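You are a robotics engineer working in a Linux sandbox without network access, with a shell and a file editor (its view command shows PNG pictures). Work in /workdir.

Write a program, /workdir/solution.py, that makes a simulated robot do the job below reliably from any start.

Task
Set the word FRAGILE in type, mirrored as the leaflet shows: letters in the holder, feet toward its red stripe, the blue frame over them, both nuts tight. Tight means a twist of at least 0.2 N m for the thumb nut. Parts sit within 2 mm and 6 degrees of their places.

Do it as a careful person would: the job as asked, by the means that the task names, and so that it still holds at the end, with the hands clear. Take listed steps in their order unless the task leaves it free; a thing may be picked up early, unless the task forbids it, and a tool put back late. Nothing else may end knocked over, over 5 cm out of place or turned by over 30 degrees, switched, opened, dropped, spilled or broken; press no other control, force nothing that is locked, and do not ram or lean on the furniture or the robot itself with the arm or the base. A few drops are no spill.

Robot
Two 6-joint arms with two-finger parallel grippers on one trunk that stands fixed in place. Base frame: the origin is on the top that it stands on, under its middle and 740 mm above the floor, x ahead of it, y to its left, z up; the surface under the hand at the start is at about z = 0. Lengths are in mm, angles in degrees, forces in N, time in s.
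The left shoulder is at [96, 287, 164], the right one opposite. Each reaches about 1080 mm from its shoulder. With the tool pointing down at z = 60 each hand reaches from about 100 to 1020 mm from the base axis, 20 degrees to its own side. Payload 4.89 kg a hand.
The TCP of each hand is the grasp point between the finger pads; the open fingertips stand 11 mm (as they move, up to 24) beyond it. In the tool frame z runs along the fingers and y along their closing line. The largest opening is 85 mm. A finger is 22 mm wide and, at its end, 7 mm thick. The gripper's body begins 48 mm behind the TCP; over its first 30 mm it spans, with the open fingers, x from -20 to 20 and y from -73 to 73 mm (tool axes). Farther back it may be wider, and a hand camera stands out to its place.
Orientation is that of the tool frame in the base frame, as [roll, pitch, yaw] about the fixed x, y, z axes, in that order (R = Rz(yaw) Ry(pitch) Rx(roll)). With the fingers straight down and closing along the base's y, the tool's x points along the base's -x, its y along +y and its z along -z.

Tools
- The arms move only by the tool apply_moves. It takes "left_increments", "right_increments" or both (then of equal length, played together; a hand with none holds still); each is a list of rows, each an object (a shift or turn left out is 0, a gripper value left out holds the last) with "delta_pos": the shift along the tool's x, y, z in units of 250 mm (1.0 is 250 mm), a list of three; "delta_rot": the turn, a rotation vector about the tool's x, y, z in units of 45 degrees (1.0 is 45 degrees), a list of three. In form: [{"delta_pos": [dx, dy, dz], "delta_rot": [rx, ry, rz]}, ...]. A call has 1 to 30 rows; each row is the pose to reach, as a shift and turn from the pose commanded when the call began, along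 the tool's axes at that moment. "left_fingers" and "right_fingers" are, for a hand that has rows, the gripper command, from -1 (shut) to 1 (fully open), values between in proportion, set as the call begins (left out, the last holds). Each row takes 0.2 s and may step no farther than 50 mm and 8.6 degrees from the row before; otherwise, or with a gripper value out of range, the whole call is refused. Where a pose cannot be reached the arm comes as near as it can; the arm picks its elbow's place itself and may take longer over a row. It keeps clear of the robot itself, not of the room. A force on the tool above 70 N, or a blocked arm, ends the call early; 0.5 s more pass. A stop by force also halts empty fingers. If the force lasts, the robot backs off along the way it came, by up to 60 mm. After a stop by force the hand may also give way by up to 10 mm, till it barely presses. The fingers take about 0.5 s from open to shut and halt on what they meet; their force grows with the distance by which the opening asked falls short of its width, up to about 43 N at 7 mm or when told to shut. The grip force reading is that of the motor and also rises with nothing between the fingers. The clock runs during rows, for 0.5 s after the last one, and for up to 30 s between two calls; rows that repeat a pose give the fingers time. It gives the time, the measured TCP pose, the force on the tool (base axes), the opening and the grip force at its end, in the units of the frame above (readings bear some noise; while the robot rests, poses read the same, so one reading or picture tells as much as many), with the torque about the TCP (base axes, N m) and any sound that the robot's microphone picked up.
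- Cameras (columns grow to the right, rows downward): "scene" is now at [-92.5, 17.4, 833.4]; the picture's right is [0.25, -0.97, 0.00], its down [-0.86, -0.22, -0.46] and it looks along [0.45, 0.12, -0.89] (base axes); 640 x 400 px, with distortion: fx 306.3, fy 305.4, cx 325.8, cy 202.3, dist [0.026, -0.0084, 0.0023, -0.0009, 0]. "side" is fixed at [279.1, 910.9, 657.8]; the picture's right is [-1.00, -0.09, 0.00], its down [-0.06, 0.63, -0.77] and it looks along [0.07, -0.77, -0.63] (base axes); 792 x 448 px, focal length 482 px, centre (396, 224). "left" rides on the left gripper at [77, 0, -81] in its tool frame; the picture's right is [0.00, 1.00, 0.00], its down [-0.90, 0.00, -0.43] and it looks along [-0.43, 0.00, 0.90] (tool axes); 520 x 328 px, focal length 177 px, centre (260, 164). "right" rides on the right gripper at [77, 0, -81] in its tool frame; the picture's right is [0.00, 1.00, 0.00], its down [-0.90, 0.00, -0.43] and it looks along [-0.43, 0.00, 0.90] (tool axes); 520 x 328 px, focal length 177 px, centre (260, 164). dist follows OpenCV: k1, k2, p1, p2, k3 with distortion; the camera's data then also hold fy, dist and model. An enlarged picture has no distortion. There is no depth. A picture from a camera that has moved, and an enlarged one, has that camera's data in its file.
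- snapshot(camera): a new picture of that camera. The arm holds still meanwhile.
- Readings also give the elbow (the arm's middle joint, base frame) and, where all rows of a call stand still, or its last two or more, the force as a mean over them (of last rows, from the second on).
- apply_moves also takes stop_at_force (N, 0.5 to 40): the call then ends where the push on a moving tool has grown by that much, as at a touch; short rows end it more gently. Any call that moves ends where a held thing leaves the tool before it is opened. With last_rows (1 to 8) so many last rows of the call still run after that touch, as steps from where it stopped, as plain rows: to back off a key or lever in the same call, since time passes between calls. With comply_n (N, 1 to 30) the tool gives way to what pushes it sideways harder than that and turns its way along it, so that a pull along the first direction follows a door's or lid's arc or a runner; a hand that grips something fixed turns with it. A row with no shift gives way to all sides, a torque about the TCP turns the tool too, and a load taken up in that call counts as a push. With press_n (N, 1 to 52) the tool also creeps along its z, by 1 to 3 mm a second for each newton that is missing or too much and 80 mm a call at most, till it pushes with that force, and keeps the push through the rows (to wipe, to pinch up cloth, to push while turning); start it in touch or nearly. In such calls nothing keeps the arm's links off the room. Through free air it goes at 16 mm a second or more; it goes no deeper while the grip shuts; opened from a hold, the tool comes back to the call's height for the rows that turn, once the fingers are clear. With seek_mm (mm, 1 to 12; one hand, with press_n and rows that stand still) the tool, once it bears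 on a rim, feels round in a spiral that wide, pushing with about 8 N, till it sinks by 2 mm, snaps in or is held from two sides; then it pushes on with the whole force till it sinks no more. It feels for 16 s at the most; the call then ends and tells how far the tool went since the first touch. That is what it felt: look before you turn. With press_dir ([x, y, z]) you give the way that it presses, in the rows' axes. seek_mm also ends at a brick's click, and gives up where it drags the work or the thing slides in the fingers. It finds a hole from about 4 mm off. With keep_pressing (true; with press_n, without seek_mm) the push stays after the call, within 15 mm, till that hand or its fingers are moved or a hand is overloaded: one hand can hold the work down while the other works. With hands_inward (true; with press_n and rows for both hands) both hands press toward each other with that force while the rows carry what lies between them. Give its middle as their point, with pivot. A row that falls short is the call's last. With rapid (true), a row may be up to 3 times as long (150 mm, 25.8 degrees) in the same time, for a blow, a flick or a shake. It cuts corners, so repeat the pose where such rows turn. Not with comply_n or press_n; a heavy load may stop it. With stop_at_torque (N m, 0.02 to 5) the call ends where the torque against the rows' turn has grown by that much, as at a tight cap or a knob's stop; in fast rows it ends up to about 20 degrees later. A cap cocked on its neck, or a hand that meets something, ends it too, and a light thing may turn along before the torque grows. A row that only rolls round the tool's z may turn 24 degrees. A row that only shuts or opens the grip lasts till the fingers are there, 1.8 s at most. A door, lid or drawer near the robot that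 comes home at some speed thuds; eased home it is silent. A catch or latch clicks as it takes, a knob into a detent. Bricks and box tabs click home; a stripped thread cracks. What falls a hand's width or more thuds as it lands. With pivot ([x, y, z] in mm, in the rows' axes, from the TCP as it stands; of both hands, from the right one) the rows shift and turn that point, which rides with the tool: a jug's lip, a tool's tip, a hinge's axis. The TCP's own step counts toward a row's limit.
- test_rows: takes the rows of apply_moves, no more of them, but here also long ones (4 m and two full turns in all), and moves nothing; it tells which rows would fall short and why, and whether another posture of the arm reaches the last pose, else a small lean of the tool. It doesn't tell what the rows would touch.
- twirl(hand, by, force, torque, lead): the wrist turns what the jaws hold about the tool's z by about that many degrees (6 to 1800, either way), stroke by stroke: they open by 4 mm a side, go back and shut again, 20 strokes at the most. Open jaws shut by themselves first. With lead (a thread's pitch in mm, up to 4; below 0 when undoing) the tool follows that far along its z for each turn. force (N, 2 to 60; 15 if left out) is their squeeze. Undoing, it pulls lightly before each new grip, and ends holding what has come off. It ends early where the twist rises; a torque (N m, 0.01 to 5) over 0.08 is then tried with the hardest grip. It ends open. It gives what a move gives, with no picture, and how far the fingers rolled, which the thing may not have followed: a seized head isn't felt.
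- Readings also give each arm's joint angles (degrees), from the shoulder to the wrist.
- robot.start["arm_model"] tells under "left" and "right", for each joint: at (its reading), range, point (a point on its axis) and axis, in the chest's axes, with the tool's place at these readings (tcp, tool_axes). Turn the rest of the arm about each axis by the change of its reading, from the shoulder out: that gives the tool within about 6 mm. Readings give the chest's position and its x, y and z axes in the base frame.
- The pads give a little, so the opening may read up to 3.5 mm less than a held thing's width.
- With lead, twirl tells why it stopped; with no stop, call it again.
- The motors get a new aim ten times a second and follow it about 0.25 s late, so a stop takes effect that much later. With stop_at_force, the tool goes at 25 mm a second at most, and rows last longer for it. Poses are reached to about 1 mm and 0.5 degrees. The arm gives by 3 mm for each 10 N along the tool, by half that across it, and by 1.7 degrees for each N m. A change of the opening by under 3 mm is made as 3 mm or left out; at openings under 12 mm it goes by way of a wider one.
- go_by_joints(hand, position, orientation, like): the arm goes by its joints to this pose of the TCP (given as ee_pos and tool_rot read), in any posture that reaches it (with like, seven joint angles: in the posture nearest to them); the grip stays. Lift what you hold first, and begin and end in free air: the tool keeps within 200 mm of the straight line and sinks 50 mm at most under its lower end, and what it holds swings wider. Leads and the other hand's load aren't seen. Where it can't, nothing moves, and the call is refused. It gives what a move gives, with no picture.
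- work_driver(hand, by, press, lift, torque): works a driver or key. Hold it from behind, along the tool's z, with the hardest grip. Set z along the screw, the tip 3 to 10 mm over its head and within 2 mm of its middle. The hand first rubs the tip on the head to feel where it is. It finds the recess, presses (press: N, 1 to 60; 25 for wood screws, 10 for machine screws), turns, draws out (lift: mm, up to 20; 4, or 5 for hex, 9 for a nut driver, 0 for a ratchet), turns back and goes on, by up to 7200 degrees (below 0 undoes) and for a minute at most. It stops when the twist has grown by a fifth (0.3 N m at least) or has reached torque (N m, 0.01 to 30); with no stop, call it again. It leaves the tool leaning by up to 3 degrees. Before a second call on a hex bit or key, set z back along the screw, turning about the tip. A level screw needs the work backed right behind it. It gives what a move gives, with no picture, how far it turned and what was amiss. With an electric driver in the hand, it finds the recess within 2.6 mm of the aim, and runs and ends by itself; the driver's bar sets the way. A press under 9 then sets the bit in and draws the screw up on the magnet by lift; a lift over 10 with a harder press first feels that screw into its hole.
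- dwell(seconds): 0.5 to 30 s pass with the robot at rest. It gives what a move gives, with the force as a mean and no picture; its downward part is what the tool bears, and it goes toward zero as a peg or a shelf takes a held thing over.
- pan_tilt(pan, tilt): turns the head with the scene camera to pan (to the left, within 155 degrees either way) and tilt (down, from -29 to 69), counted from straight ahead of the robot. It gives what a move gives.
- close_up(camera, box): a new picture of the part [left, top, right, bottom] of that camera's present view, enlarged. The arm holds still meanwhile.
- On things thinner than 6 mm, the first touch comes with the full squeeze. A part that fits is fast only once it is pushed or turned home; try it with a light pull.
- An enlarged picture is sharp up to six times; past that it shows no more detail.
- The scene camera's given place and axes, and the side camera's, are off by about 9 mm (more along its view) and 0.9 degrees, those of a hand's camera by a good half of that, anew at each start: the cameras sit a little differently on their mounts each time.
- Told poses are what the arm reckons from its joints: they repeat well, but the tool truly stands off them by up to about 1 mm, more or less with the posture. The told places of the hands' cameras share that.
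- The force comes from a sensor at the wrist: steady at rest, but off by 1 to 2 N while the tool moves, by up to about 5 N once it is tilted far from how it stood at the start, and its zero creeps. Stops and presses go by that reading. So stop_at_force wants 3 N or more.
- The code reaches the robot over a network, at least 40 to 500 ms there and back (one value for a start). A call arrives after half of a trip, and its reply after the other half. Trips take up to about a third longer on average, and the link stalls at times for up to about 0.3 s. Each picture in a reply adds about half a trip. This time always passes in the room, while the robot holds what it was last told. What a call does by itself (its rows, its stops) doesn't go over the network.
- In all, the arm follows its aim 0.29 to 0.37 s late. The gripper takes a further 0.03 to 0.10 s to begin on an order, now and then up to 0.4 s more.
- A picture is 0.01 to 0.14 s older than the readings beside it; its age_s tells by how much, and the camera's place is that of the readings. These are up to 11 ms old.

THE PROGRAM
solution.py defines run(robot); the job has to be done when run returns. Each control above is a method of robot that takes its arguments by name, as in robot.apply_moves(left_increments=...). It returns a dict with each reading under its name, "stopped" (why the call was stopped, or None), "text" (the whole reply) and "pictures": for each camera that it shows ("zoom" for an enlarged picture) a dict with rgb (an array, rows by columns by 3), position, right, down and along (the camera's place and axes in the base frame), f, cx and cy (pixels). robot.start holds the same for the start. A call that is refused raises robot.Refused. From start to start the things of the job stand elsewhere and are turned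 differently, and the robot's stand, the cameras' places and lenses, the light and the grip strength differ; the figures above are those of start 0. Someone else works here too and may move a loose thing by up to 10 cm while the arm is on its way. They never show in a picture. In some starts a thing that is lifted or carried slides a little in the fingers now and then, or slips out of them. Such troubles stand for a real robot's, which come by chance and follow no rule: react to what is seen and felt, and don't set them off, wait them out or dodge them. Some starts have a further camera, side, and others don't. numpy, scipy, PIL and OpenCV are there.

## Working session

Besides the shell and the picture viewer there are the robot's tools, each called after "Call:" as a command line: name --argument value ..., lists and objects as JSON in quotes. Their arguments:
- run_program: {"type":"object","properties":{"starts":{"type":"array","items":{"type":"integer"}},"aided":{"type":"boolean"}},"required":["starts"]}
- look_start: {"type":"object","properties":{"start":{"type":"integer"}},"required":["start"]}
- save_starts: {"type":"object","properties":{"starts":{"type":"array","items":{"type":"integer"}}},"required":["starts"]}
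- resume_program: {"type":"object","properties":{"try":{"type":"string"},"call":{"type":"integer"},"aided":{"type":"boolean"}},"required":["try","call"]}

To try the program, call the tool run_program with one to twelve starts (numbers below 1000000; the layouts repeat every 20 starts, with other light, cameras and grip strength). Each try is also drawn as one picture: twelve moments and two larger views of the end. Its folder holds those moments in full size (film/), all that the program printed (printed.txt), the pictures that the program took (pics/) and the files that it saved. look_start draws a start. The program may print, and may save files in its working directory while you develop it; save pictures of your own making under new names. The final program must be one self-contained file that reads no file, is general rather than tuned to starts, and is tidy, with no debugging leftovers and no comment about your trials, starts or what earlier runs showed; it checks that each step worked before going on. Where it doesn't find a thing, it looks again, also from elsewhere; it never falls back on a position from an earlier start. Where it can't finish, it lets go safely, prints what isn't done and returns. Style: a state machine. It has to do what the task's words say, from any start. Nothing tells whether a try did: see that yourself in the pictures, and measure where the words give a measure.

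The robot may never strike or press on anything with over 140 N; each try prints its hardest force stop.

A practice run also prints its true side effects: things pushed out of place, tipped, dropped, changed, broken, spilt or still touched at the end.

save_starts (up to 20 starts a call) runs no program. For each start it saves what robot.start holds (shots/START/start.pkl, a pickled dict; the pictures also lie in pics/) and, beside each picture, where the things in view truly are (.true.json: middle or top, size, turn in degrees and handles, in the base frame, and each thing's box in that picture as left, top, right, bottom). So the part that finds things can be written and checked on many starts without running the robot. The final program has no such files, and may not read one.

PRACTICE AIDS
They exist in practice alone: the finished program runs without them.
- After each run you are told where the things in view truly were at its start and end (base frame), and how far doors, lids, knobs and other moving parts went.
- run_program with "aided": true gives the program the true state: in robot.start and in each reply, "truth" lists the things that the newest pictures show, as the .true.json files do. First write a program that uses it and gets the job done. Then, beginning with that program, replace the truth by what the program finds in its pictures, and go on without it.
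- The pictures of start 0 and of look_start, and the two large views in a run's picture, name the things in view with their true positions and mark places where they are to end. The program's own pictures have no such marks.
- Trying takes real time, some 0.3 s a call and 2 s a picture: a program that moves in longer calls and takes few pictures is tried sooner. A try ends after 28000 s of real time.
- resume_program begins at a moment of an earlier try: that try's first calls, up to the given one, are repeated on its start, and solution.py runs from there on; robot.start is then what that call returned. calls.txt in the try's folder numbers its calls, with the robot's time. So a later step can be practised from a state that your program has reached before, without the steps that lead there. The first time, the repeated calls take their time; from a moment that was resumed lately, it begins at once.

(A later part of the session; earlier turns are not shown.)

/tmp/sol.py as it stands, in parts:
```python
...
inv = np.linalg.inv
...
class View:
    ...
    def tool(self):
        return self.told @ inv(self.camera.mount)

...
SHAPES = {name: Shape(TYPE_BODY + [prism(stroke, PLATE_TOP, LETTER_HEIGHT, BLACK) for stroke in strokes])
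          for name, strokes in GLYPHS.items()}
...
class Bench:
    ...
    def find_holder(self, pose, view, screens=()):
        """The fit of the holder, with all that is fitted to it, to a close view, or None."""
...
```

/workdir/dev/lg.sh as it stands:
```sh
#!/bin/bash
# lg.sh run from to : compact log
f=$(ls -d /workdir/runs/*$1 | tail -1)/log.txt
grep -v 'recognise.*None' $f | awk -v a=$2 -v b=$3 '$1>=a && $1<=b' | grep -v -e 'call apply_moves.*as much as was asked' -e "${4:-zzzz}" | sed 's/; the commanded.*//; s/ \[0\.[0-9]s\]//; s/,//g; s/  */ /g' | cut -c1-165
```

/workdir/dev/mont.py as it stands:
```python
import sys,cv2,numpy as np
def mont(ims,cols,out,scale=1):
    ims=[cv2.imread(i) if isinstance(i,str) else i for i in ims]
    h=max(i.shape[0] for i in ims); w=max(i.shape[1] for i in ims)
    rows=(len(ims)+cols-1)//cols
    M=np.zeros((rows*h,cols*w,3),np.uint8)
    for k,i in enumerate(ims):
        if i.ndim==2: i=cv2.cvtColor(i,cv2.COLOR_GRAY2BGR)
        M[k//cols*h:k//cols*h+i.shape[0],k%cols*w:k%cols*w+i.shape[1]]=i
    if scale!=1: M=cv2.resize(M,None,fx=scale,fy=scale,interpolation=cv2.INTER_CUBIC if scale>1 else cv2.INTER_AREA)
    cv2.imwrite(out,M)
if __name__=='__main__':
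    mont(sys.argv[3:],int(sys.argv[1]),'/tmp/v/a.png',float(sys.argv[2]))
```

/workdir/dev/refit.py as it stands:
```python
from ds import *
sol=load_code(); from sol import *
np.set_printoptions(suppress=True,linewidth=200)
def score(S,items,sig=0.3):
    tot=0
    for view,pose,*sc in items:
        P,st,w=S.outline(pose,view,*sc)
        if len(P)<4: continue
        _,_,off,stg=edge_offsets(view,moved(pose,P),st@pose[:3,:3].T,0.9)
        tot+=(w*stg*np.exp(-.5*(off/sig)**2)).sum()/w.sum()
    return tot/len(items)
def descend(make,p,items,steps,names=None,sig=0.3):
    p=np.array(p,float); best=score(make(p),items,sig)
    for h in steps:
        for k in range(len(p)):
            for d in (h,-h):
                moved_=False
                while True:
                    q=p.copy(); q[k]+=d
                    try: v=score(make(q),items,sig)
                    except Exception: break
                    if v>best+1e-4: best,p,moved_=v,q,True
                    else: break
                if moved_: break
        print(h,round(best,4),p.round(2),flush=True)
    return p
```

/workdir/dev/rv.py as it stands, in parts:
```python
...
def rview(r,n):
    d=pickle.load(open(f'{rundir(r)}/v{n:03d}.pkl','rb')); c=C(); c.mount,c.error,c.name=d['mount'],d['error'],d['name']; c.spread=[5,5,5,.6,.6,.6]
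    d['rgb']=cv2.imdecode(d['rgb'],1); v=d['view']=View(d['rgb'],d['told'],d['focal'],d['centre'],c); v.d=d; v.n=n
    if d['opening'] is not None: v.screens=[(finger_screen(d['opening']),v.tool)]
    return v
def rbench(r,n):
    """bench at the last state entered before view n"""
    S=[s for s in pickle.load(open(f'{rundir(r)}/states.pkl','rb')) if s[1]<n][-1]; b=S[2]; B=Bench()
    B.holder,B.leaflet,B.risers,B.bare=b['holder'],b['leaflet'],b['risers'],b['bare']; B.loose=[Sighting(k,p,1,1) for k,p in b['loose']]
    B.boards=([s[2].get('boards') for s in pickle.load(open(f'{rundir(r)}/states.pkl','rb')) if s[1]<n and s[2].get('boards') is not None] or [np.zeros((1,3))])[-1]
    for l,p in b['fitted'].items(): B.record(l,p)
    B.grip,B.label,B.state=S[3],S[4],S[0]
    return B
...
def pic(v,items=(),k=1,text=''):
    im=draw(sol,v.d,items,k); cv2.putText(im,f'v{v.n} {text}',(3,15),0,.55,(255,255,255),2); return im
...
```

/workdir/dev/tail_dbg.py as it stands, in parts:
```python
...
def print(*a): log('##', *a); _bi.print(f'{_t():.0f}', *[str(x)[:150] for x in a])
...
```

```bash
cd /workdir/dev; ls /workdir/runs | tail -12; cat rv.py; ./lg.sh 024_start161 0 340 set_f | head -90
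```

```text
020_start160
021_start160
022_start160
023_start160
024_start161
024_start162
024_start165
024_start168
024_start170
024_start172
024_start173
024_start175
# views of a logged run
from refit import *
import sys
class C: pass
def rundir(r): return sorted(glob.glob(f'/workdir/runs/*{r}'))[-1]
def rview(r,n):
    d=pickle.load(open(f'{rundir(r)}/v{n:03d}.pkl','rb')); c=C(); c.mount,c.error,c.name=d['mount'],d['error'],d['name']; c.spread=[5,5,5,.6,.6,.6]
    d['rgb']=cv2.imdecode(d['rgb'],1); v=d['view']=View(d['rgb'],d['told'],d['focal'],d['centre'],c); v.d=d; v.n=n
    if d['opening'] is not None: v.screens=[(finger_screen(d['opening']),v.tool)]
    return v
def rbench(r,n):
    """bench at the last state entered before view n"""
    S=[s for s in pickle.load(open(f'{rundir(r)}/states.pkl','rb')) if s[1]<n][-1]; b=S[2]; B=Bench()
    B.holder,B.leaflet,B.risers,B.bare=b['holder'],b['leaflet'],b['risers'],b['bare']; B.loose=[Sighting(k,p,1,1) for k,p in b['loose']]
    B.boards=([s[2].get('boards') for s in pickle.load(open(f'{rundir(r)}/states.pkl','rb')) if s[1]<n and s[2].get('boards') is not None] or [np.zeros((1,3))])[-1]
    for l,p in b['fitted'].items(): B.record(l,p)
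    B.grip,B.label,B.state=S[3],S[4],S[0]
    return B
def P(T): return np.r_[T[:3, 3].round(1), round(np.degrees(np.arctan2(T[1, 0], T[0, 0])), 1), round(angle(T[:3, 2], Z), 1)].tolist()
def pic(v,items=(),k=1,text=''):
    im=draw(sol,v.d,items,k); cv2.putText(im,f'v{v.n} {text}',(3,15),0,.55,(255,255,255),2); return im
if __name__=='__main__':
    mont([pic(rview(sys.argv[1],int(n))) for n in sys.argv[2:]],3,'/tmp/v/a.png')
 0.0 SURVEY 
 25.9 TAKE_STOCK 
 49.9 travel right [379.2 0.2 118.4 -165.0 180.0] True
 49.9 calibrate v13 0.64 [-0.41 2. 20.96 0.29 -0.5 -0.51]
 49.9 find_holder v14 ([396.5 -2.0 0.3 108.2 0.2] 0.63)
 59.3 travel right [406.5 -0.0 118.4 15.0 180.0] True
 59.3 find_holder v15 ([387.2 20.4 -0.1 108.0 0.4] 0.71)
 59.3 holder_views [14 15] [391.8 9.2 0.0 -71.9 0.0] [1.5s]
 59.3 seated F [14 15] False sh 0.12
 59.3 seated R [14 15] False sh 0.19
 59.3 seated A [14 15] False sh 0.28
 59.3 seated G [14 15] False sh 0.24
 59.3 seated I [14 15] False sh 0.25
 59.3 seated L [14 15] False sh 0.16
 59.3 seated E [14 15] False sh 0.21
 59.3 recognise v10 [ 412. -260. 3.] -> nut [417.2 -261.4 6.0 -0.6 0.0] sh 0.90 ev 64
 59.3 recognise v11 [ 340. -281. 3.] -> nut [343.4 -283.8 6.1 1.6 0.0] sh 0.90 ev 61
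 59.3 recognise v4 [425. 402. 3.] -> E [435.8 408.9 -0.2 20.8 12.5] sh 0.73 ev 118
 59.3 recognise v4 [515. 309. 3.] -> L [523.7 313.8 6.0 34.1 0.1] sh 0.70 ev 94
 59.3 recognise v2 [283. 435. 3.] -> F [289.3 445.8 -0.2 -83.3 0.1] sh 0.73 ev 126
 59.3 recognise v4 [418. 244. 3.] -> P [429.8 250.7 -0.1 -86.9 0.1] sh 0.71 ev 130
 59.3 recognise v5 [355. 277. 3.] -> R [364.2 285.7 -0.0 142.5 0.1] sh 0.74 ev 143
 59.3 recognise v5 [301. 353. 3.] -> T [304.7 361.8 5.9 -91.7 0.1] sh 0.76 ev 133
 59.3 recognise v5 [330. 178. 3.] -> letter [341.6 199.2 10.1 -170.4 90.0] sh 0.87 ev 119 [1.1s]
 59.3 recognise v8 [263. 14. 3.] -> G [275.5 18.0 -0.0 -31.3 0.2] sh 0.79 ev 167
 59.3 CHOOSE 
 59.3 best G right G cost 1.4 w 24.8 grasp [275.5 18.1 38.1 -31.3 179.8] goal [391.8 9.2 14.0 -71.9 0.0]
 59.3 INSPECT 
 87.7 travel right [275.2 19.1 93.9 -120.0 180.0] True
 87.7 recognise v16 [275. 18. 3.] -> G [271.8 30.4 -0.1 -30.7 0.1] sh 0.84 ev 157
 87.7 APPROACH 
 87.7 best G right G cost 1.5 w 24.8 grasp [271.7 30.4 38.0 -30.7 179.9] goal [391.8 9.2 14.0 -71.9 0.0]
 93.1 travel right [271.6 30.4 113.0 -30.7 179.9] True
 95.2 refit [16 17] G [271.8 30.4 -0.1 -30.7 0.1] -> G [270.2 29.8 0.0 -30.6 0.1] sh 0.82 ev 161
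 95.2 best G right G cost 1.2 w 24.8 grasp [270.2 29.8 38.2 -30.6 179.9] goal [391.8 9.2 14.0 -71.9 0.0]
 95.2 PICK 
 102.0 feel False to [270.2 29.8 38.2 -30.6 179.9] at [270.2 29.5 38.2 -30.8 179.8] F [-0.3 0.6 -0.1]
 104.0 CARRY G
 108.6 travel right [391.8 9.2 106.2 -71.9 180.0] True
 108.6 ALIGN G
 108.6 see_held v18 [390.7 9.1 68.0 -71.6 0.7] sh 0.94 slid [0.5 0.1 0.2] -0.3d
 108.6 find_holder v18 ([395.3 -0.9 0.0 -72.0 0.3] 0.7)
 110.9 see_held v19 [395.0 -1.3 67.7 -72.0 0.4] sh 0.93 slid [0.6 0.1 0. ] -0.3d
 110.9 find_holder v19 ([395.2 -1.1 -0.4 -72.0 0.2] 0.68)
 110.9 INSERT G
 114.7 feel False to [396.5 -0.3 62.0 -72.2 179.3] at [397.1 0.2 62.2 -72.1 179.2] F [-0.2 0.2 0.2]
 117.8 feel True to [396.5 -0.3 49.5 -72.2 179.3] at [396.0 0.2 52.2 -72.1 179.3] F [-0.5 0.2 0.5]
 121.6 CHECK G
 121.6 find_holder v20 ([395.2 -1.2 0.1 -72.0 0.2] 0.79)
 121.6 seated G [20] [-0.6 0.2 13.1 0.3 0.3] sh 0.80
 121.6 CHOOSE G
 121.6 best R right R cost 2.3 w 24.8 grasp [364.2 285.7 38.1 -37.5 179.9] goal [410.0 -46.9 14.0 -72.0 0.0]
 121.6 INSPECT 
 125.8 travel right [364.0 286.7 93.8 -120.0 180.0] True
 125.8 recognise v21 [364. 286. 3.] -> R [359.9 298.1 5.9 142.9 0.0] sh 0.80 ev 134
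 125.8 APPROACH 
 125.8 best R right R cost 2.6 w 24.8 grasp [359.9 298.2 44.1 142.9 180.0] goal [410.0 -46.9 14.0 -72.0 0.0]
 131.5 travel right [360.0 298.2 119.1 142.9 180.0] True
 133.2 refit [21 22] R [359.9 298.1 5.9 142.9 0.0] -> R [360.8 296.4 6.0 143.2 0.2] sh 0.77 ev 148
 133.2 best R right R cost 2.2 w 24.8 grasp [360.7 296.4 44.2 143.2 179.8] goal [410.0 -46.9 14.0 -72.0 0.0]
 133.2 PICK 
 140.1 feel False to [360.7 296.4 44.2 143.2 179.8] at [360.7 296.8 44.0 143.5 179.6] F [-1.3 -0.4 -0.2]
 142.0 CARRY R
 149.5 travel right [410.0 -46.9 106.2 -72.0 180.0] True
 149.5 ALIGN R
 149.5 see_held v23 [408.3 -46.9 67.3 -71.8 0.4] sh 0.93 slid [-0.3 0.1 -0.1] -0.0d
 149.5 find_holder v23 ([394.7 -1.2 -0.3 -72.0 0.2] 0.74)
 151.8 see_held v24 [409.3 -47.0 68.4 -71.8 0.2] sh 0.93 slid [-0.2 0.1 -0.1] -0.1d
 151.8 find_holder v24 ([394.6 -1.0 -0.3 -72.0 0.2] 0.72)
 151.8 INSERT R
 155.7 feel False to [411.3 -46.6 62.0 -72.4 179.5] at [411.5 -46.8 62.2 -72.5 179.6] F [-0.5 0.5 -0.5]
 158.7 feel True to [411.3 -46.6 49.5 -72.4 179.5] at [410.8 -46.4 52.4 -72.5 179.6] F [-0.6 0.2 0.5]
 162.3 CHECK R
 162.3 find_holder v25 ([394.6 -1.0 -0.5 -72.1 0.2] 0.76)
 162.3 seated R [25] [47.8 0.2 12.8 0.1 0.1] sh 0.80
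 162.3 CHOOSE R
 162.3 best L left L cost 3.3 w 24.8 grasp [523.7 313.8 44.2 -145.9 179.9] goal [379.8 44.6 14.0 -72.1 0.0]
 162.3 INSPECT 
 190.7 travel left [525.6 311.8 100.7 120.0 180.0] True
 190.7 calibrate v26 0.53 [ 4.64 11.41 13.15 -0.07 -0.81 -1.36]
 195.3 travel left [556.8 305.6 112.5 165.0 180.0] True
 195.3 calibrate v27 0.93 [ 2.54 8.94 12.38 0.19 0.16 0.18]
 195.3 recognise v28 [524. 314. 3.] -> L [531.5 331.8 0.4 33.8 0.1] sh 0.87 ev 179
 195.3 APPROACH 
 195.3 best L left L cost 1.9 w 24.8 grasp [531.5 331.7 38.5 -146.2 179.9] goal [379.8 44.6 14.0 -72.1 0.0]
 200.5 travel left [531.5 331.6 113.5 -146.2 179.9] True
 202.6 refit [28 29] L [531.5 331.8 0.4 33.8 0.1] -> L [531.2 331.9 0.0 33.5 0.1] sh 0.82 ev 140
 202.6 best L left L cost 1.7 w 24.8 grasp [531.2 331.8 38.2 -146.5 179.9] goal [379.8 44.6 14.0 -72.1 0.0]
 202.6 PICK 
 209.2 feel False to [531.2 331.8 38.2 -146.5 179.9] at [530.4 331.8 38.3 -146.4 179.6] F [0.3 0.8 0.5]
```

```bash
cd /workdir/dev; ./lg.sh 024_start172 860 1260 set_f | head -150
```

```text
 871.4 resting_torque -0.056 w 24.0 roll -10
 891.4 resting_torque 0.195 w 24.0 roll -5
 911.4 resting_torque 0.334 w 24.3 roll 0
 914.3 ## The first nut holds 0.33 N m.
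 914.3 CHOOSE first nut
 914.3 best nut left second nut cost 1.7 w 25.1 grasp [322.2 -312.9 33.2 106.6 180.0] goal [126.9 -44.8 31.0 -12.3 0.0]
 914.3 INSPECT 
 917.4 travel left [321.9 -312.2 87.6 -165.0 180.0] True
 917.4 recognise v112 [ 322. -313. 3.] -> nut [322.5 -312.7 5.9 1.7 0.0] sh 0.86 ev 61
 917.4 APPROACH 
 917.4 best nut left second nut cost 1.7 w 25.1 grasp [322.5 -312.7 33.0 -163.3 180.0] goal [126.9 -44.8 31.0 17.7 0.0]
 919.7 travel left [322.5 -312.7 108.0 -163.3 180.0] True
 921.3 refit [112 113] nut [322.5 -312.7 5.9 1.7 0.0] -> nut [322.5 -312.8 6.1 1.7 0.0] sh 0.87 ev 63
 921.3 best nut left second nut cost 1.7 w 25.1 grasp [322.5 -312.8 33.2 -163.3 180.0] goal [126.9 -44.8 31.0 17.7 0.0]
 921.3 PICK 
 926.6 feel False to [322.5 -312.8 33.2 -163.3 180.0] at [322.3 -313.2 33.5 -163.5 179.7] F [-0.2 -0.1 1.3]
 928.1 CARRY second nut
 932.3 travel left [126.9 -44.8 95.2 -147.3 180.0] True
 932.3 ALIGN second nut
 932.3 see_held v114 [126.4 -44.1 67.7 17.6 0.1] sh 0.92 slid [-0.5 0.1 0.8] -0.1d
 932.3 find_holder v114 ([247.6 -69.4 -1.4 -12.1 0.3] 0.51) [1.1s]
 932.3 INSERT second nut
 935.7 feel False to [127.6 -44.2 69.2 -147.3 179.9] at [127.4 -44.9 69.1 -147.4 180.0] F [-0.2 -0.1 1. ]
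 937.4 feel True to [127.6 -44.2 54.7 -147.3 179.9] at [127.8 -44.7 64.7 -147.4 179.9] F [ 0.5 -0.4 -1.4]
 939.0 ## retry second nut
 939.0 ALIGN second nut
 939.0 see_held v115 [126.5 -44.2 68.4 17.6 0.1] sh 0.90 slid [0.6 0. 0.4] -0.0d
 939.0 find_holder v115 ([247.6 -68.8 -1.6 -12.5 0.3] 0.51) [1.5s]
 941.8 see_held v116 [127.5 -42.9 68.0 17.6 0.1] sh 0.89 slid [0.7 0. 0.4] -0.0d
 941.8 find_holder v116 ([247.8 -68.8 -2.2 -12.7 0.3] 0.54) [1.2s]
 941.8 INSERT second nut
 945.2 feel False to [128.5 -41.6 68.1 -147.4 179.8] at [128.2 -41.3 68.2 -147.4 180.0] F [-0.5 -0.4 0.9]
 946.5 feel True to [128.5 -41.6 53.6 -147.4 179.8] at [128.2 -41.3 67.9 -147.4 180.0] F [ 0. -0.3 1.5]
 947.9 ## retry second nut
 947.9 ALIGN second nut
 947.9 see_held v117 [128.3 -42.2 67.7 17.6 0.1] sh 0.89 slid [0.6 0. 0.4] -0.0d
 947.9 find_holder v117 ([247.7 -68.8 -1.9 -12.6 0.3] 0.54) [1.3s]
 947.9 INSERT second nut
 951.5 feel False to [128.0 -41.7 68.7 -147.4 179.8] at [128.3 -41.5 68.3 -147.4 179.6] F [0.2 0.1 0. ]
 952.8 feel True to [128.0 -41.7 54.2 -147.4 179.8] at [128.3 -41.6 67.8 -147.4 179.6] F [-0.4 0.2 1.4]
 954.2 ## retry second nut
 954.2 ALIGN second nut
 954.2 see_held v118 [126.4 -41.6 67.6 17.6 0.4] sh 0.90 slid [0.2 0.1 1. ] -0.0d
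 954.2 find_holder v118 ([247.4 -69.1 -1.6 -12.7 0.2] 0.55) [1.2s]
 954.2 INSERT second nut
 957.7 feel False to [128.6 -42.3 69.5 -147.4 179.9] at [128.3 -42.1 69.0 -147.3 179.9] F [-0.5 -0.1 0.8]
 959.2 feel True to [128.6 -42.3 55.0 -147.4 179.9] at [128.4 -42.1 67.7 -147.3 179.9] F [ 0. -0.4 1. ]
 960.6 ## INSERT: the second nut stops 10 mm above its place
 960.6 RECOVER second nut
 964.5 travel left [322.7 -312.8 96.2 -163.3 180.0] True
 967.9 feel False to [322.6 -312.8 48.2 -163.2 180.0] at [322.5 -312.5 48.4 -163.2 179.9] F [-0.3 0.1 0.6]
 970.6 feel True to [322.6 -312.8 28.2 -163.2 180.0] at [322.4 -312.6 38.0 -163.2 179.9] F [ 0.2 -0.2 1.1]
 975.2 feel False to [322.4 -312.6 93.0 -163.2 179.9] at [322.4 -312.3 93.2 -163.2 179.9] F [-0.5 -0.2 0.3]
 975.2 SURVEY second nut
 991.7 TAKE_STOCK second nut
 1011.7 travel right [243.3 -81.6 118.3 -105.0 180.0] True
 1011.7 find_holder v139 ([246.3 -70.8 -0.2 -12.3 0.5] 0.59) [4.2s]
 1022.9 travel right [249.7 -61.0 118.3 75.0 180.0] True
 1022.9 find_holder v140 ([247.7 -72.4 -0.4 -12.4 0.2] 0.63) [2.2s]
 1022.9 holder_views [139 140] [247.0 -71.6 0.0 -12.3 0.0] [6.8s]
 1022.9 seated first nut [139 140] [123.4 -0.1 30.8 11.2 0.3] sh 0.75
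 1022.9 seated second nut [139 140] False sh 0.17
 1022.9 recognise v136 [ 318. -312. 3.] -> nut [321.5 -314.5 6.0 -4.9 0.0] sh 0.83 ev 57
 1022.9 recognise v124 [328. 201. 3.] -> P [341.7 206.1 -0.1 -88.5 0.1] sh 0.75 ev 143
 1022.9 recognise v125 [214. 310. 3.] -> T [221.1 322.4 -0.1 -93.2 0.0] sh 0.80 ev 148
 1022.9 CHOOSE second nut
 1022.9 best nut right second nut cost 2.9 w 25.1 grasp [321.5 -314.5 33.2 40.1 180.0] goal [126.8 -45.4 31.0 47.7 0.0]
 1022.9 INSPECT 
 1034.5 travel right [322.5 -314.4 88.3 135.0 180.0] True
 1034.5 recognise v141 [ 322. -314. 3.] -> nut [322.1 -313.9 5.9 23.2 0.0] sh 0.90 ev 66
 1034.5 APPROACH 
 1034.5 best nut right second nut cost 2.9 w 25.1 grasp [322.1 -313.9 33.1 128.2 180.0] goal [126.8 -45.4 31.0 107.7 0.0]
 1037.0 travel right [322.1 -313.9 108.1 128.2 180.0] True
 1038.6 refit [141 142] nut [322.1 -313.9 5.9 23.2 0.0] -> nut [322.1 -313.8 6.1 24.3 0.0] sh 0.88 ev 63
 1038.6 best nut right second nut cost 2.9 w 25.1 grasp [322.1 -313.8 33.2 129.3 180.0] goal [126.8 -45.4 31.0 107.7 0.0]
 1038.6 PICK 
 1044.0 feel False to [322.1 -313.8 33.2 129.3 180.0] at [322.3 -313.8 32.7 129.1 179.6] F [-0.2 0.8 0. ]
 1045.6 CARRY second nut
 1050.3 travel right [126.8 -45.4 95.2 -147.3 180.0] True
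 1050.3 ALIGN second nut
 1050.3 see_held v143 [125.3 -46.4 67.7 107.9 0.2] sh 0.95 slid [ 0.7 -0. 0.2] -0.0d
 1050.3 find_holder v143 ([247.2 -69.6 -0.7 -12.4 0.0] 0.54) [1.1s]
 1053.5 see_held v144 [126.9 -42.1 68.1 107.8 0.1] sh 0.96 slid [ 0.7 -0. 0.2] -0.0d
 1053.5 find_holder v144 ([247.1 -70.0 -0.5 -12.6 0.0] 0.54) [1.2s]
 1053.5 INSERT second nut
 1057.0 feel False to [127.8 -43.4 70.2 -147.2 179.8] at [127.9 -42.3 70.4 -147.2 179.6] F [-0.7 1. 0. ]
 1058.7 feel True to [127.8 -43.4 55.7 -147.2 179.8] at [128.1 -42.4 67.2 -147.2 179.6] F [0.4 0.8 0.5]
 1060.0 ## retry second nut
 1060.0 ALIGN second nut
 1060.0 see_held v145 [127.2 -44.3 67.9 107.8 0.3] sh 0.95 slid [ 0.7 -0. 0.2] 0.0d
 1060.0 find_holder v145 ([247.1 -70.1 -0.4 -12.6 0.0] 0.59) [1.1s]
 1060.0 INSERT second nut
 1063.4 feel False to [127.8 -42.3 70.1 -147.2 180.0] at [128.0 -42.6 70.3 -147.2 179.8] F [ 0.6 0.8 -0.2]
 1065.0 feel True to [127.8 -42.3 55.6 -147.2 180.0] at [127.7 -43.0 66.7 -147.2 179.8] F [ 0.4 -0.2 0.2]
 1066.4 ## retry second nut
 1066.4 ALIGN second nut
 1066.4 see_held v146 [126.7 -42.5 68.4 107.8 0.2] sh 0.95 slid [ 0.7 -0. 0.2] 0.0d
 1066.4 find_holder v146 ([247.0 -70.0 -0.5 -12.6 0.0] 0.55) [1.1s]
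 1066.4 INSERT second nut
 1069.8 feel False to [127.9 -42.9 69.8 -147.2 179.9] at [128.3 -42.4 69.5 -147.2 179.6] F [0.5 0.4 0. ]
 1071.5 feel True to [127.9 -42.9 55.3 -147.2 179.9] at [128.6 -42.3 67.3 -147.2 179.5] F [0.4 0.5 0.4]
 1072.8 ## retry second nut
 1072.8 ALIGN second nut
 1072.8 see_held v147 [126.6 -43.7 67.8 107.8 0.2] sh 0.96 slid [ 0.7 -0. 0.2] 0.0d
 1072.8 find_holder v147 ([247.0 -70.0 -0.3 -12.6 0.1] 0.55) [1.1s]
 1072.8 INSERT second nut
 1076.2 feel False to [128.2 -42.4 70.3 -147.2 179.7] at [127.5 -42.4 69.9 -147.2 179.6] F [ 0.2 1. -0.6]
 1077.9 feel True to [128.2 -42.4 55.8 -147.2 179.7] at [127.8 -42.8 67.0 -147.2 179.6] F [0.8 0. 0.7]
 1079.2 ## INSERT: the second nut stops 9 mm above its place
 1079.2 RECOVER second nut
 1083.5 travel right [322.5 -314.3 95.4 129.2 180.0] True
 1086.7 feel False to [321.8 -315.0 47.4 129.2 180.0] at [321.9 -314.7 47.3 129.2 179.8] F [ 0.1 0.7 -0.3]
 1089.9 feel True to [321.8 -315.0 27.4 129.2 180.0] at [322.0 -314.7 33.1 129.2 179.8] F [0.2 0.4 0.5]
 1094.4 feel False to [322.1 -314.7 88.1 129.2 179.8] at [321.7 -314.5 88.0 129.2 179.8] F [ 0.6 0.4 -0.5]
 1094.4 SURVEY second nut
 1107.2 TAKE_STOCK second nut
 1126.8 travel right [243.5 -81.5 118.3 -105.0 180.0] True
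 1126.8 find_holder v168 ([246.4 -70.8 -0.1 -12.2 0.6] 0.58) [3.9s]
 1137.6 travel right [249.7 -61.0 118.3 75.0 180.0] True
 1137.6 find_holder v169 ([248.1 -72.2 -0.1 -12.4 0.2] 0.63) [1.7s]
 1137.6 holder_views [168 169] [247.2 -71.5 0.0 -12.3 0.0] [5.9s]
 1137.6 seated first nut [168 169] [123.2 -0.1 30.9 2.3 0.3] sh 0.77
 1137.6 seated second nut [168 169] False sh 0.17
 1137.6 recognise v165 [ 318. -312. 3.] -> nut [321.6 -314.6 6.0 -5.1 0.0] sh 0.81 ev 54
 1137.6 recognise v153 [330. 201. 3.] -> P [341.6 206.3 -0.1 -88.2 0.1] sh 0.78 ev 154
 1137.6 recognise v154 [214. 310. 3.] -> T [220.9 322.5 -0.1 -93.0 0.1] sh 0.79 ev 145
 1137.6 CHOOSE second nut
 1137.6 best nut right second nut cost 2.9 w 25.1 grasp [321.6 -314.6 33.2 39.9 180.0] goal [127.0 -45.4 31.0 47.7 0.0]
 1137.6 INSPECT 
 1148.6 travel right [322.5 -314.5 88.3 135.0 180.0] True
 1148.6 recognise v170 [ 322. -315. 3.] -> nut [321.9 -313.9 5.9 -4.9 0.0] sh 0.92 ev 68
 1148.6 APPROACH 
 1148.6 best nut right second nut cost 2.9 w 25.1 grasp [321.9 -313.9 33.1 160.1 180.0] goal [127.0 -45.4 31.0 47.7 0.0]
 1151.4 travel right [321.9 -313.9 108.1 160.1 180.0] True
 1153.0 refit [170 171] nut [321.9 -313.9 5.9 -4.9 0.0] -> nut [321.5 -313.3 6.1 -4.7 0.0] sh 0.85 ev 60
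 1153.0 best nut right second nut cost 2.8 w 25.1 grasp [321.5 -313.3 33.2 160.3 180.0] goal [127.0 -45.4 31.0 47.7 0.0]
 1153.0 PICK 
 1158.5 feel False to [321.5 -313.3 33.2 160.3 180.0] at [321.9 -313.0 33.0 160.3 179.8] F [ 0.1 0.5 -0.5]
 1160.2 CARRY second nut
 1164.5 travel right [127.0 -45.4 95.2 -147.3 180.0] True
 1164.5 ALIGN second nut
 1164.5 see_held v172 [125.7 -45.6 67.7 47.5 0.3] sh 0.96 slid [ 0.5 -0. 0.2] -0.0d
 1164.5 find_holder v172 ([247.1 -69.8 -0.5 -12.5 0.1] 0.55) [1.0s]
 1166.8 see_held v173 [127.9 -43.4 67.3 48.0 0.3] sh 0.96 slid [ 0.4 -0. 0.3] -0.0d
 1166.8 find_holder v173 ([246.9 -69.7 -0.4 -12.4 0.1] 0.53) [1.1s]
 1166.8 INSERT second nut
 1170.0 feel False to [127.3 -42.9 70.6 -147.2 179.9] at [127.7 -42.8 70.2 -147.0 179.8] F [-0.2 0.4 -0.1]
 1171.6 feel True to [127.3 -42.9 56.1 -147.2 179.9] at [127.7 -43.2 66.9 -147.0 179.8] F [1. 0.4 0.5]
 1172.9 ## retry second nut
 1172.9 ALIGN second nut
```

```bash
cd /workdir/dev; cat refit.py | head -60; cat > t32.py <<'E'
from rv import *
r='024_start172'
ims=[]
for n in (114,116,143,145):
    v=rview(r,n); B=rbench(r,n)
    tr=v.d['truth']
    if n==114: print([ (t['name'] if 'name' in t else t) for t in tr][:30]); print(tr[0])
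    f=B.find_holder(B.holder,v,[(SHAPES['nut'],v.tool@inv(B.grip))])
    ims.append(pic(v,[(B.assembly,f.pose)],2))
mont(ims,2,'/tmp/v/a.png')
E
rm -f /tmp/v/a.png; OMP_NUM_THREADS=1 python t32.py
```

```text
from ds import *
sol=load_code(); from sol import *
np.set_printoptions(suppress=True,linewidth=200)
def score(S,items,sig=0.3):
    tot=0
    for view,pose,*sc in items:
        P,st,w=S.outline(pose,view,*sc)
        if len(P)<4: continue
        _,_,off,stg=edge_offsets(view,moved(pose,P),st@pose[:3,:3].T,0.9)
        tot+=(w*stg*np.exp(-.5*(off/sig)**2)).sum()/w.sum()
    return tot/len(items)
def descend(make,p,items,steps,names=None,sig=0.3):
    p=np.array(p,float); best=score(make(p),items,sig)
    for h in steps:
        for k in range(len(p)):
            for d in (h,-h):
                moved_=False
                while True:
                    q=p.copy(); q[k]+=d
                    try: v=score(make(q),items,sig)
                    except Exception: break
                    if v>best+1e-4: best,p,moved_=v,q,True
                    else: break
                if moved_: break
        print(h,round(best,4),p.round(2),flush=True)
    return p
['type holder', 'letter g type', 'letter e type', 'letter i type', 'letter r type', 'letter f type', 'letter l type', 'letter a type', 'clamp frame', 'thumb nut', 'thumb nut', 'clamp board', 'letter p type', 'type board', 'type leaflet', 'letter t type']
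{'name': 'type holder', 'centre': [247.0, -71.0, 20.0], 'size': [280.0, 56.0, 40.0], 'yaw': -12.0, 'tilt': 0, 'foot_top_z': [0.0, 40.0]}
```

View /tmp/v/a.png

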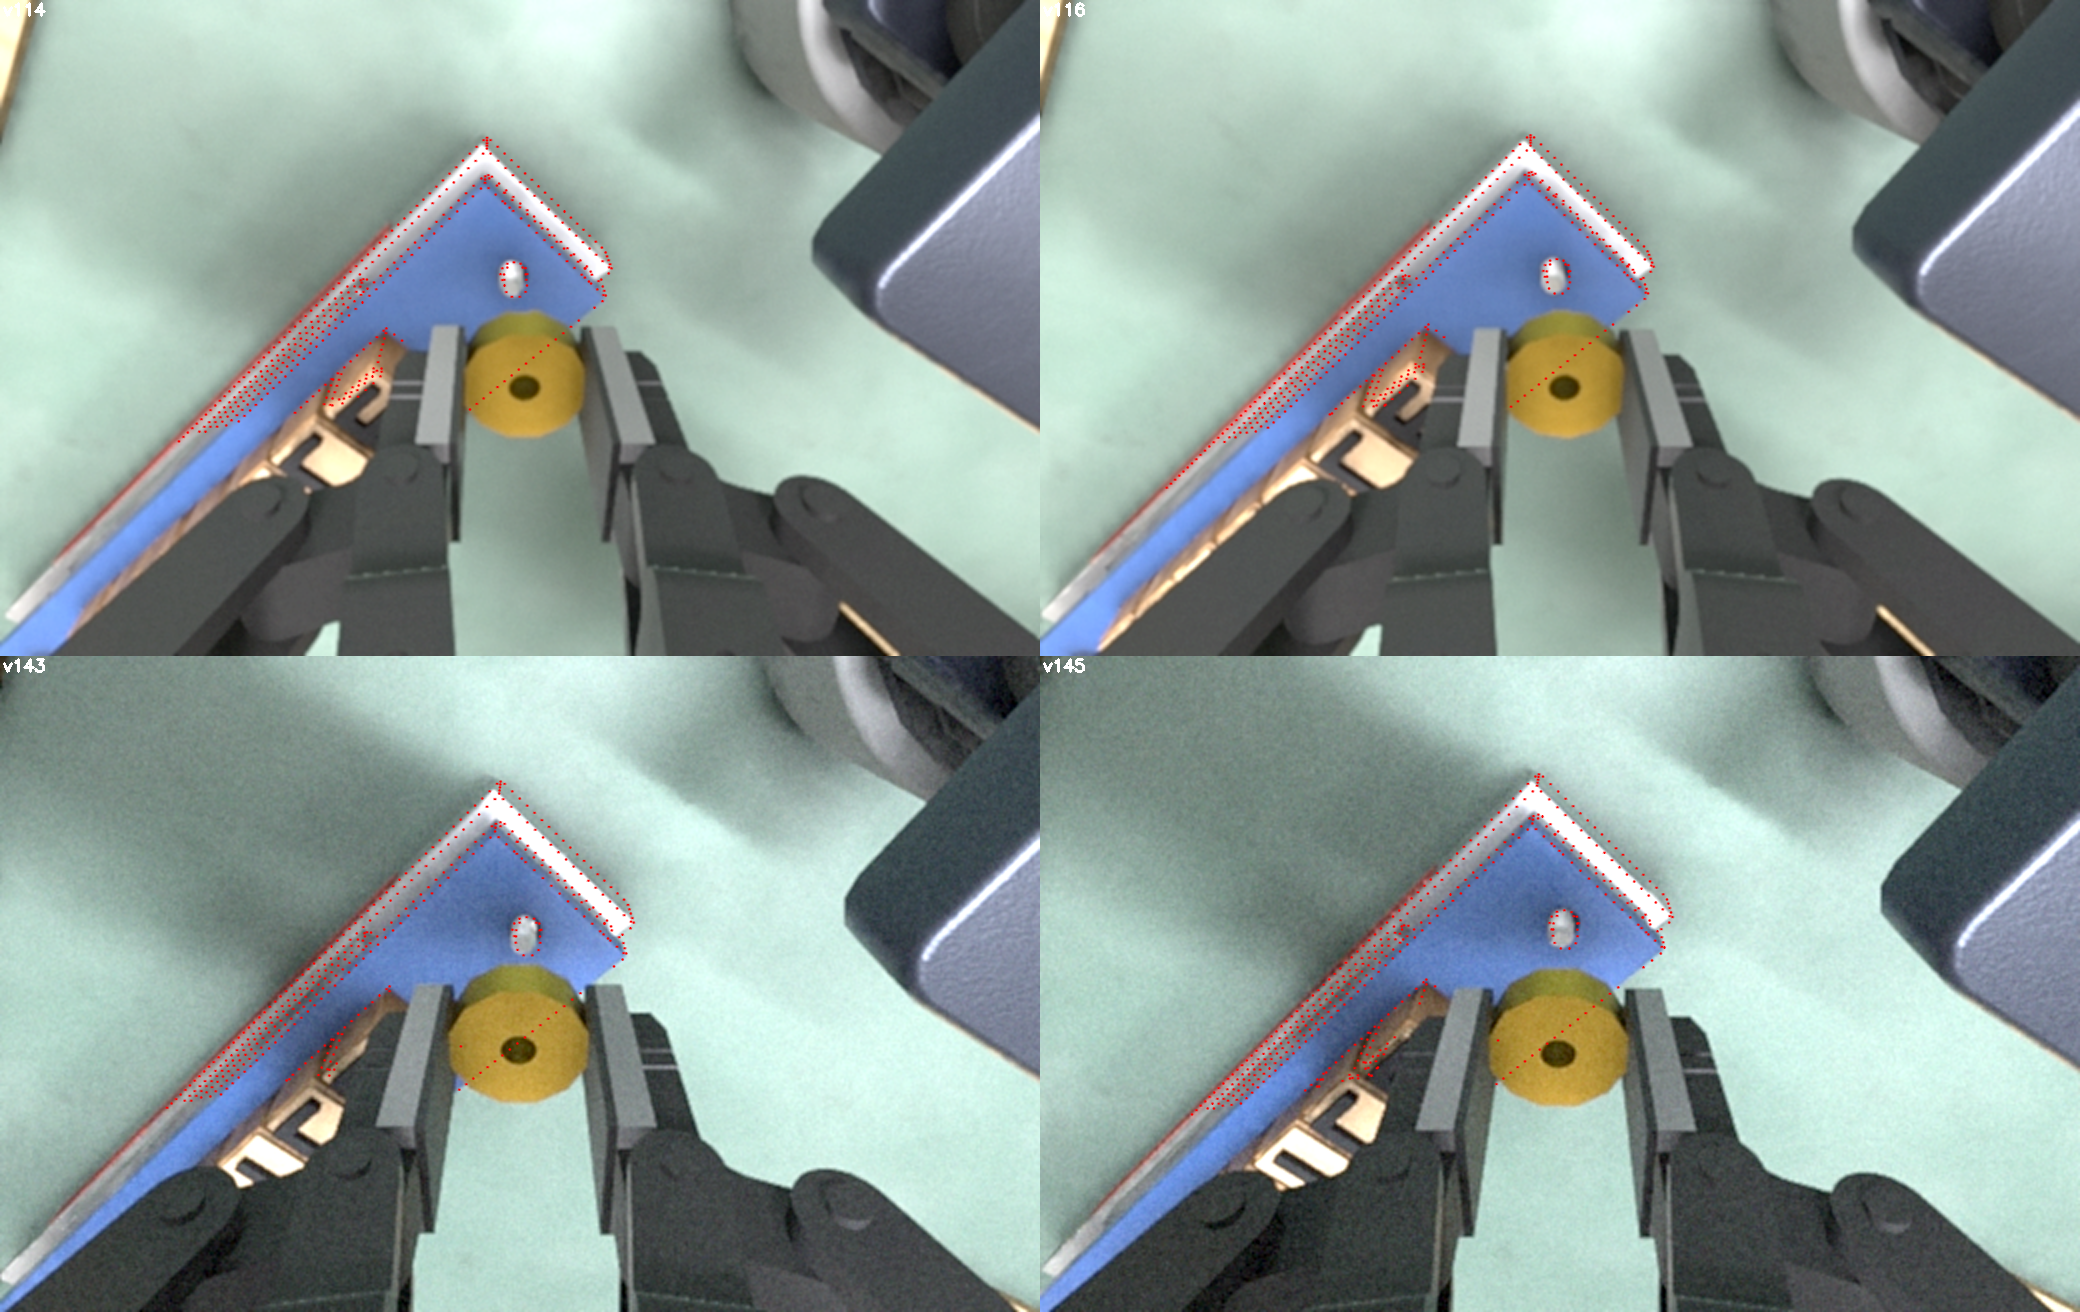

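```bash
cd /workdir/dev; ./lg.sh 024_start172 1170 1200 set_f | head -30; cat ds.py | head -60
```

```text
 1170.0 feel False to [127.3 -42.9 70.6 -147.2 179.9] at [127.7 -42.8 70.2 -147.0 179.8] F [-0.2 0.4 -0.1]
 1171.6 feel True to [127.3 -42.9 56.1 -147.2 179.9] at [127.7 -43.2 66.9 -147.0 179.8] F [1. 0.4 0.5]
 1172.9 ## retry second nut
 1172.9 ALIGN second nut
 1172.9 see_held v174 [126.6 -42.8 68.9 47.4 0.2] sh 0.92 slid [0.6 0. 0.3] 0.0d
 1172.9 find_holder v174 ([247.0 -70.0 -0.2 -12.6 0.0] 0.53) [1.1s]
 1172.9 INSERT second nut
 1176.3 feel False to [127.6 -43.2 70.1 -147.3 179.9] at [127.3 -42.5 70.0 -147.5 179.9] F [ 0.2 1. -0.5]
 1177.9 feel True to [127.6 -43.2 55.6 -147.3 179.9] at [127.4 -42.6 67.6 -147.5 179.9] F [0.1 0.7 0.2]
 1179.3 ## retry second nut
 1179.3 ALIGN second nut
 1179.3 see_held v175 [126.5 -43.8 68.0 47.4 0.2] sh 0.92 slid [0.5 0. 0.3] 0.0d
 1179.3 find_holder v175 ([246.9 -70.0 0.1 -12.5 0.0] 0.57) [1.1s]
 1179.3 INSERT second nut
 1182.4 feel False to [127.8 -42.9 70.6 -147.4 179.8] at [127.5 -43.2 70.2 -147.0 179.6] F [ 0.7 -0.1 0. ]
 1184.2 feel True to [127.8 -42.9 56.1 -147.4 179.8] at [127.4 -43.4 65.0 -147.0 179.6] F [ 0.3 -0.2 -0.4]
 1185.8 RUN_DOWN second nut
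 1187.0 feel False to [126.8 -43.4 61.7 -147.4 180.0] at [127.6 -43.2 61.6 -147.5 179.6] F [-0.1 0.7 0.1]
import glob,pickle,sys,numpy as np,cv2,time
from mont import mont
def load_code(upto=99):
    src=''.join(open(f).read() for f in sorted(glob.glob('/workdir/dev/parts/*.py')) if int(f.split('/')[-1][:2])<=upto)
    open('/tmp/sol.py','w').write(src); sys.path.insert(0,'/tmp')
    import sol; return sol
FILES={int(f.split('start')[1].split('/')[0]):f for f in sorted(glob.glob('/workdir/runs/*/data.pkl'))}
class Cam:
    def __init__(s): s.error=np.eye(4)
def data(sol,s):
    D=pickle.load(open(FILES[s],'rb')); D['cams']={n:Cam() for n in('scene','left','right')}
    for d in D['tiles']+D['views']: d['view']=sol.View(d['rgb'],d['told'],d['focal'],d['centre'],D['cams'][d.get('hand','scene')])
    D['all']={}
    for t in D['truth']+[t for v in D['views'] for t in v['truth']]: D['all'].setdefault((t['name'],tuple(np.round(np.array(t['centre'])/15)) if 'nut' in t['name'] else 0),t)
    return D
def proj(d,P):
    q=(np.atleast_2d(P)-d['told'][:3,3])@d['told'][:3,:3]
    return q[:,:2]/q[:,2:]*d['focal']+d['centre']
def crop(rgb,uv,r):
    return cv2.getRectSubPix(np.ascontiguousarray(rgb[...,::-1]),(2*r,2*r),(float(uv[0]),float(uv[1])))
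def draw(sol,d,items,k=1,gain=True):
    im=d['rgb'][...,::-1].astype(np.float32)
    if gain: im=255*np.clip(im/np.percentile(im,99),0,1)**0.75
    im=cv2.resize(np.ascontiguousarray(im.astype(np.uint8)),None,fx=k,fy=k,interpolation=cv2.INTER_CUBIC)
    for (shape,pose,*sc),col in zip(items,[(0,0,255),(0,255,255),(255,0,255)]*9):
        P,_,w=shape.outline(pose,d['view'],*sc)
        for u in d['view'].pixels(sol.moved(pose,P))*k-0.5: cv2.circle(im,(int(u[0]*16),int(u[1]*16)),10,col,-1,cv2.LINE_AA,4)
    return im
def calibrated(sol,s):
    """dataset with finger-calibrated hand cameras and screens"""
    D=data(sol,s); mount=sol.twist(np.array([77.08,0,-81.61,-19.99,-19.99,88.37])); scr=sol.finger_screen(85.)
    for n in('left','right'):
        cam=D['cams'][n]; cam.mount=sol.twist(np.mean([sol.untwist(sol.inv(d['tool'])@d['told']) for d in D['views'] if d['hand']==n],0)); cam.spread=[5,5,5,.6,.6,.6]
        d=[d for d in D['views'] if d['tag']=='holder' and d['hand']==n][0]
        D[n+'share']=sol.calibrate(sol.View(d['rgb'],d['told'],d['focal'],d['centre'],cam),85.)
    D['cams']['scene'].spread=[20,20,20,.08,.08,.9]
    for d in D['views']: d['view'].screens=[(scr,d['view'].tool)]
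    return D
```

```bash
cd /workdir/dev; ls /workdir/runs/024_start172 | grep -v pkl; awk '$0 ~ / 9(2[89]|3[0-9])\./' /workdir/runs/024_start172/calls.txt | cut -c1-200; head -3 /workdir/runs/024_start172/calls.txt | cut -c1-200; awk '$0 ~ / 10(5[0-9])\./' /workdir/runs/024_start172/calls.txt | cut -c1-200
```

```text
calls.txt
film
film.png
log.txt
pics
printed.txt
solution.py
483 928.1 s apply_moves
484 929.7 s apply_moves
485 929.9 s test_rows
486 932.3 s apply_moves
487 932.5 s close_up
488 935.7 s apply_moves
489 937.4 s apply_moves
490 939.0 s apply_moves
491 939.2 s close_up
1 0.1 s snapshot
2 0.4 s snapshot
3 1.8 s apply_moves
562 1050.3 s apply_moves
563 1050.5 s close_up
564 1053.5 s apply_moves
565 1053.8 s close_up
566 1057.0 s apply_moves
567 1058.7 s apply_moves
```

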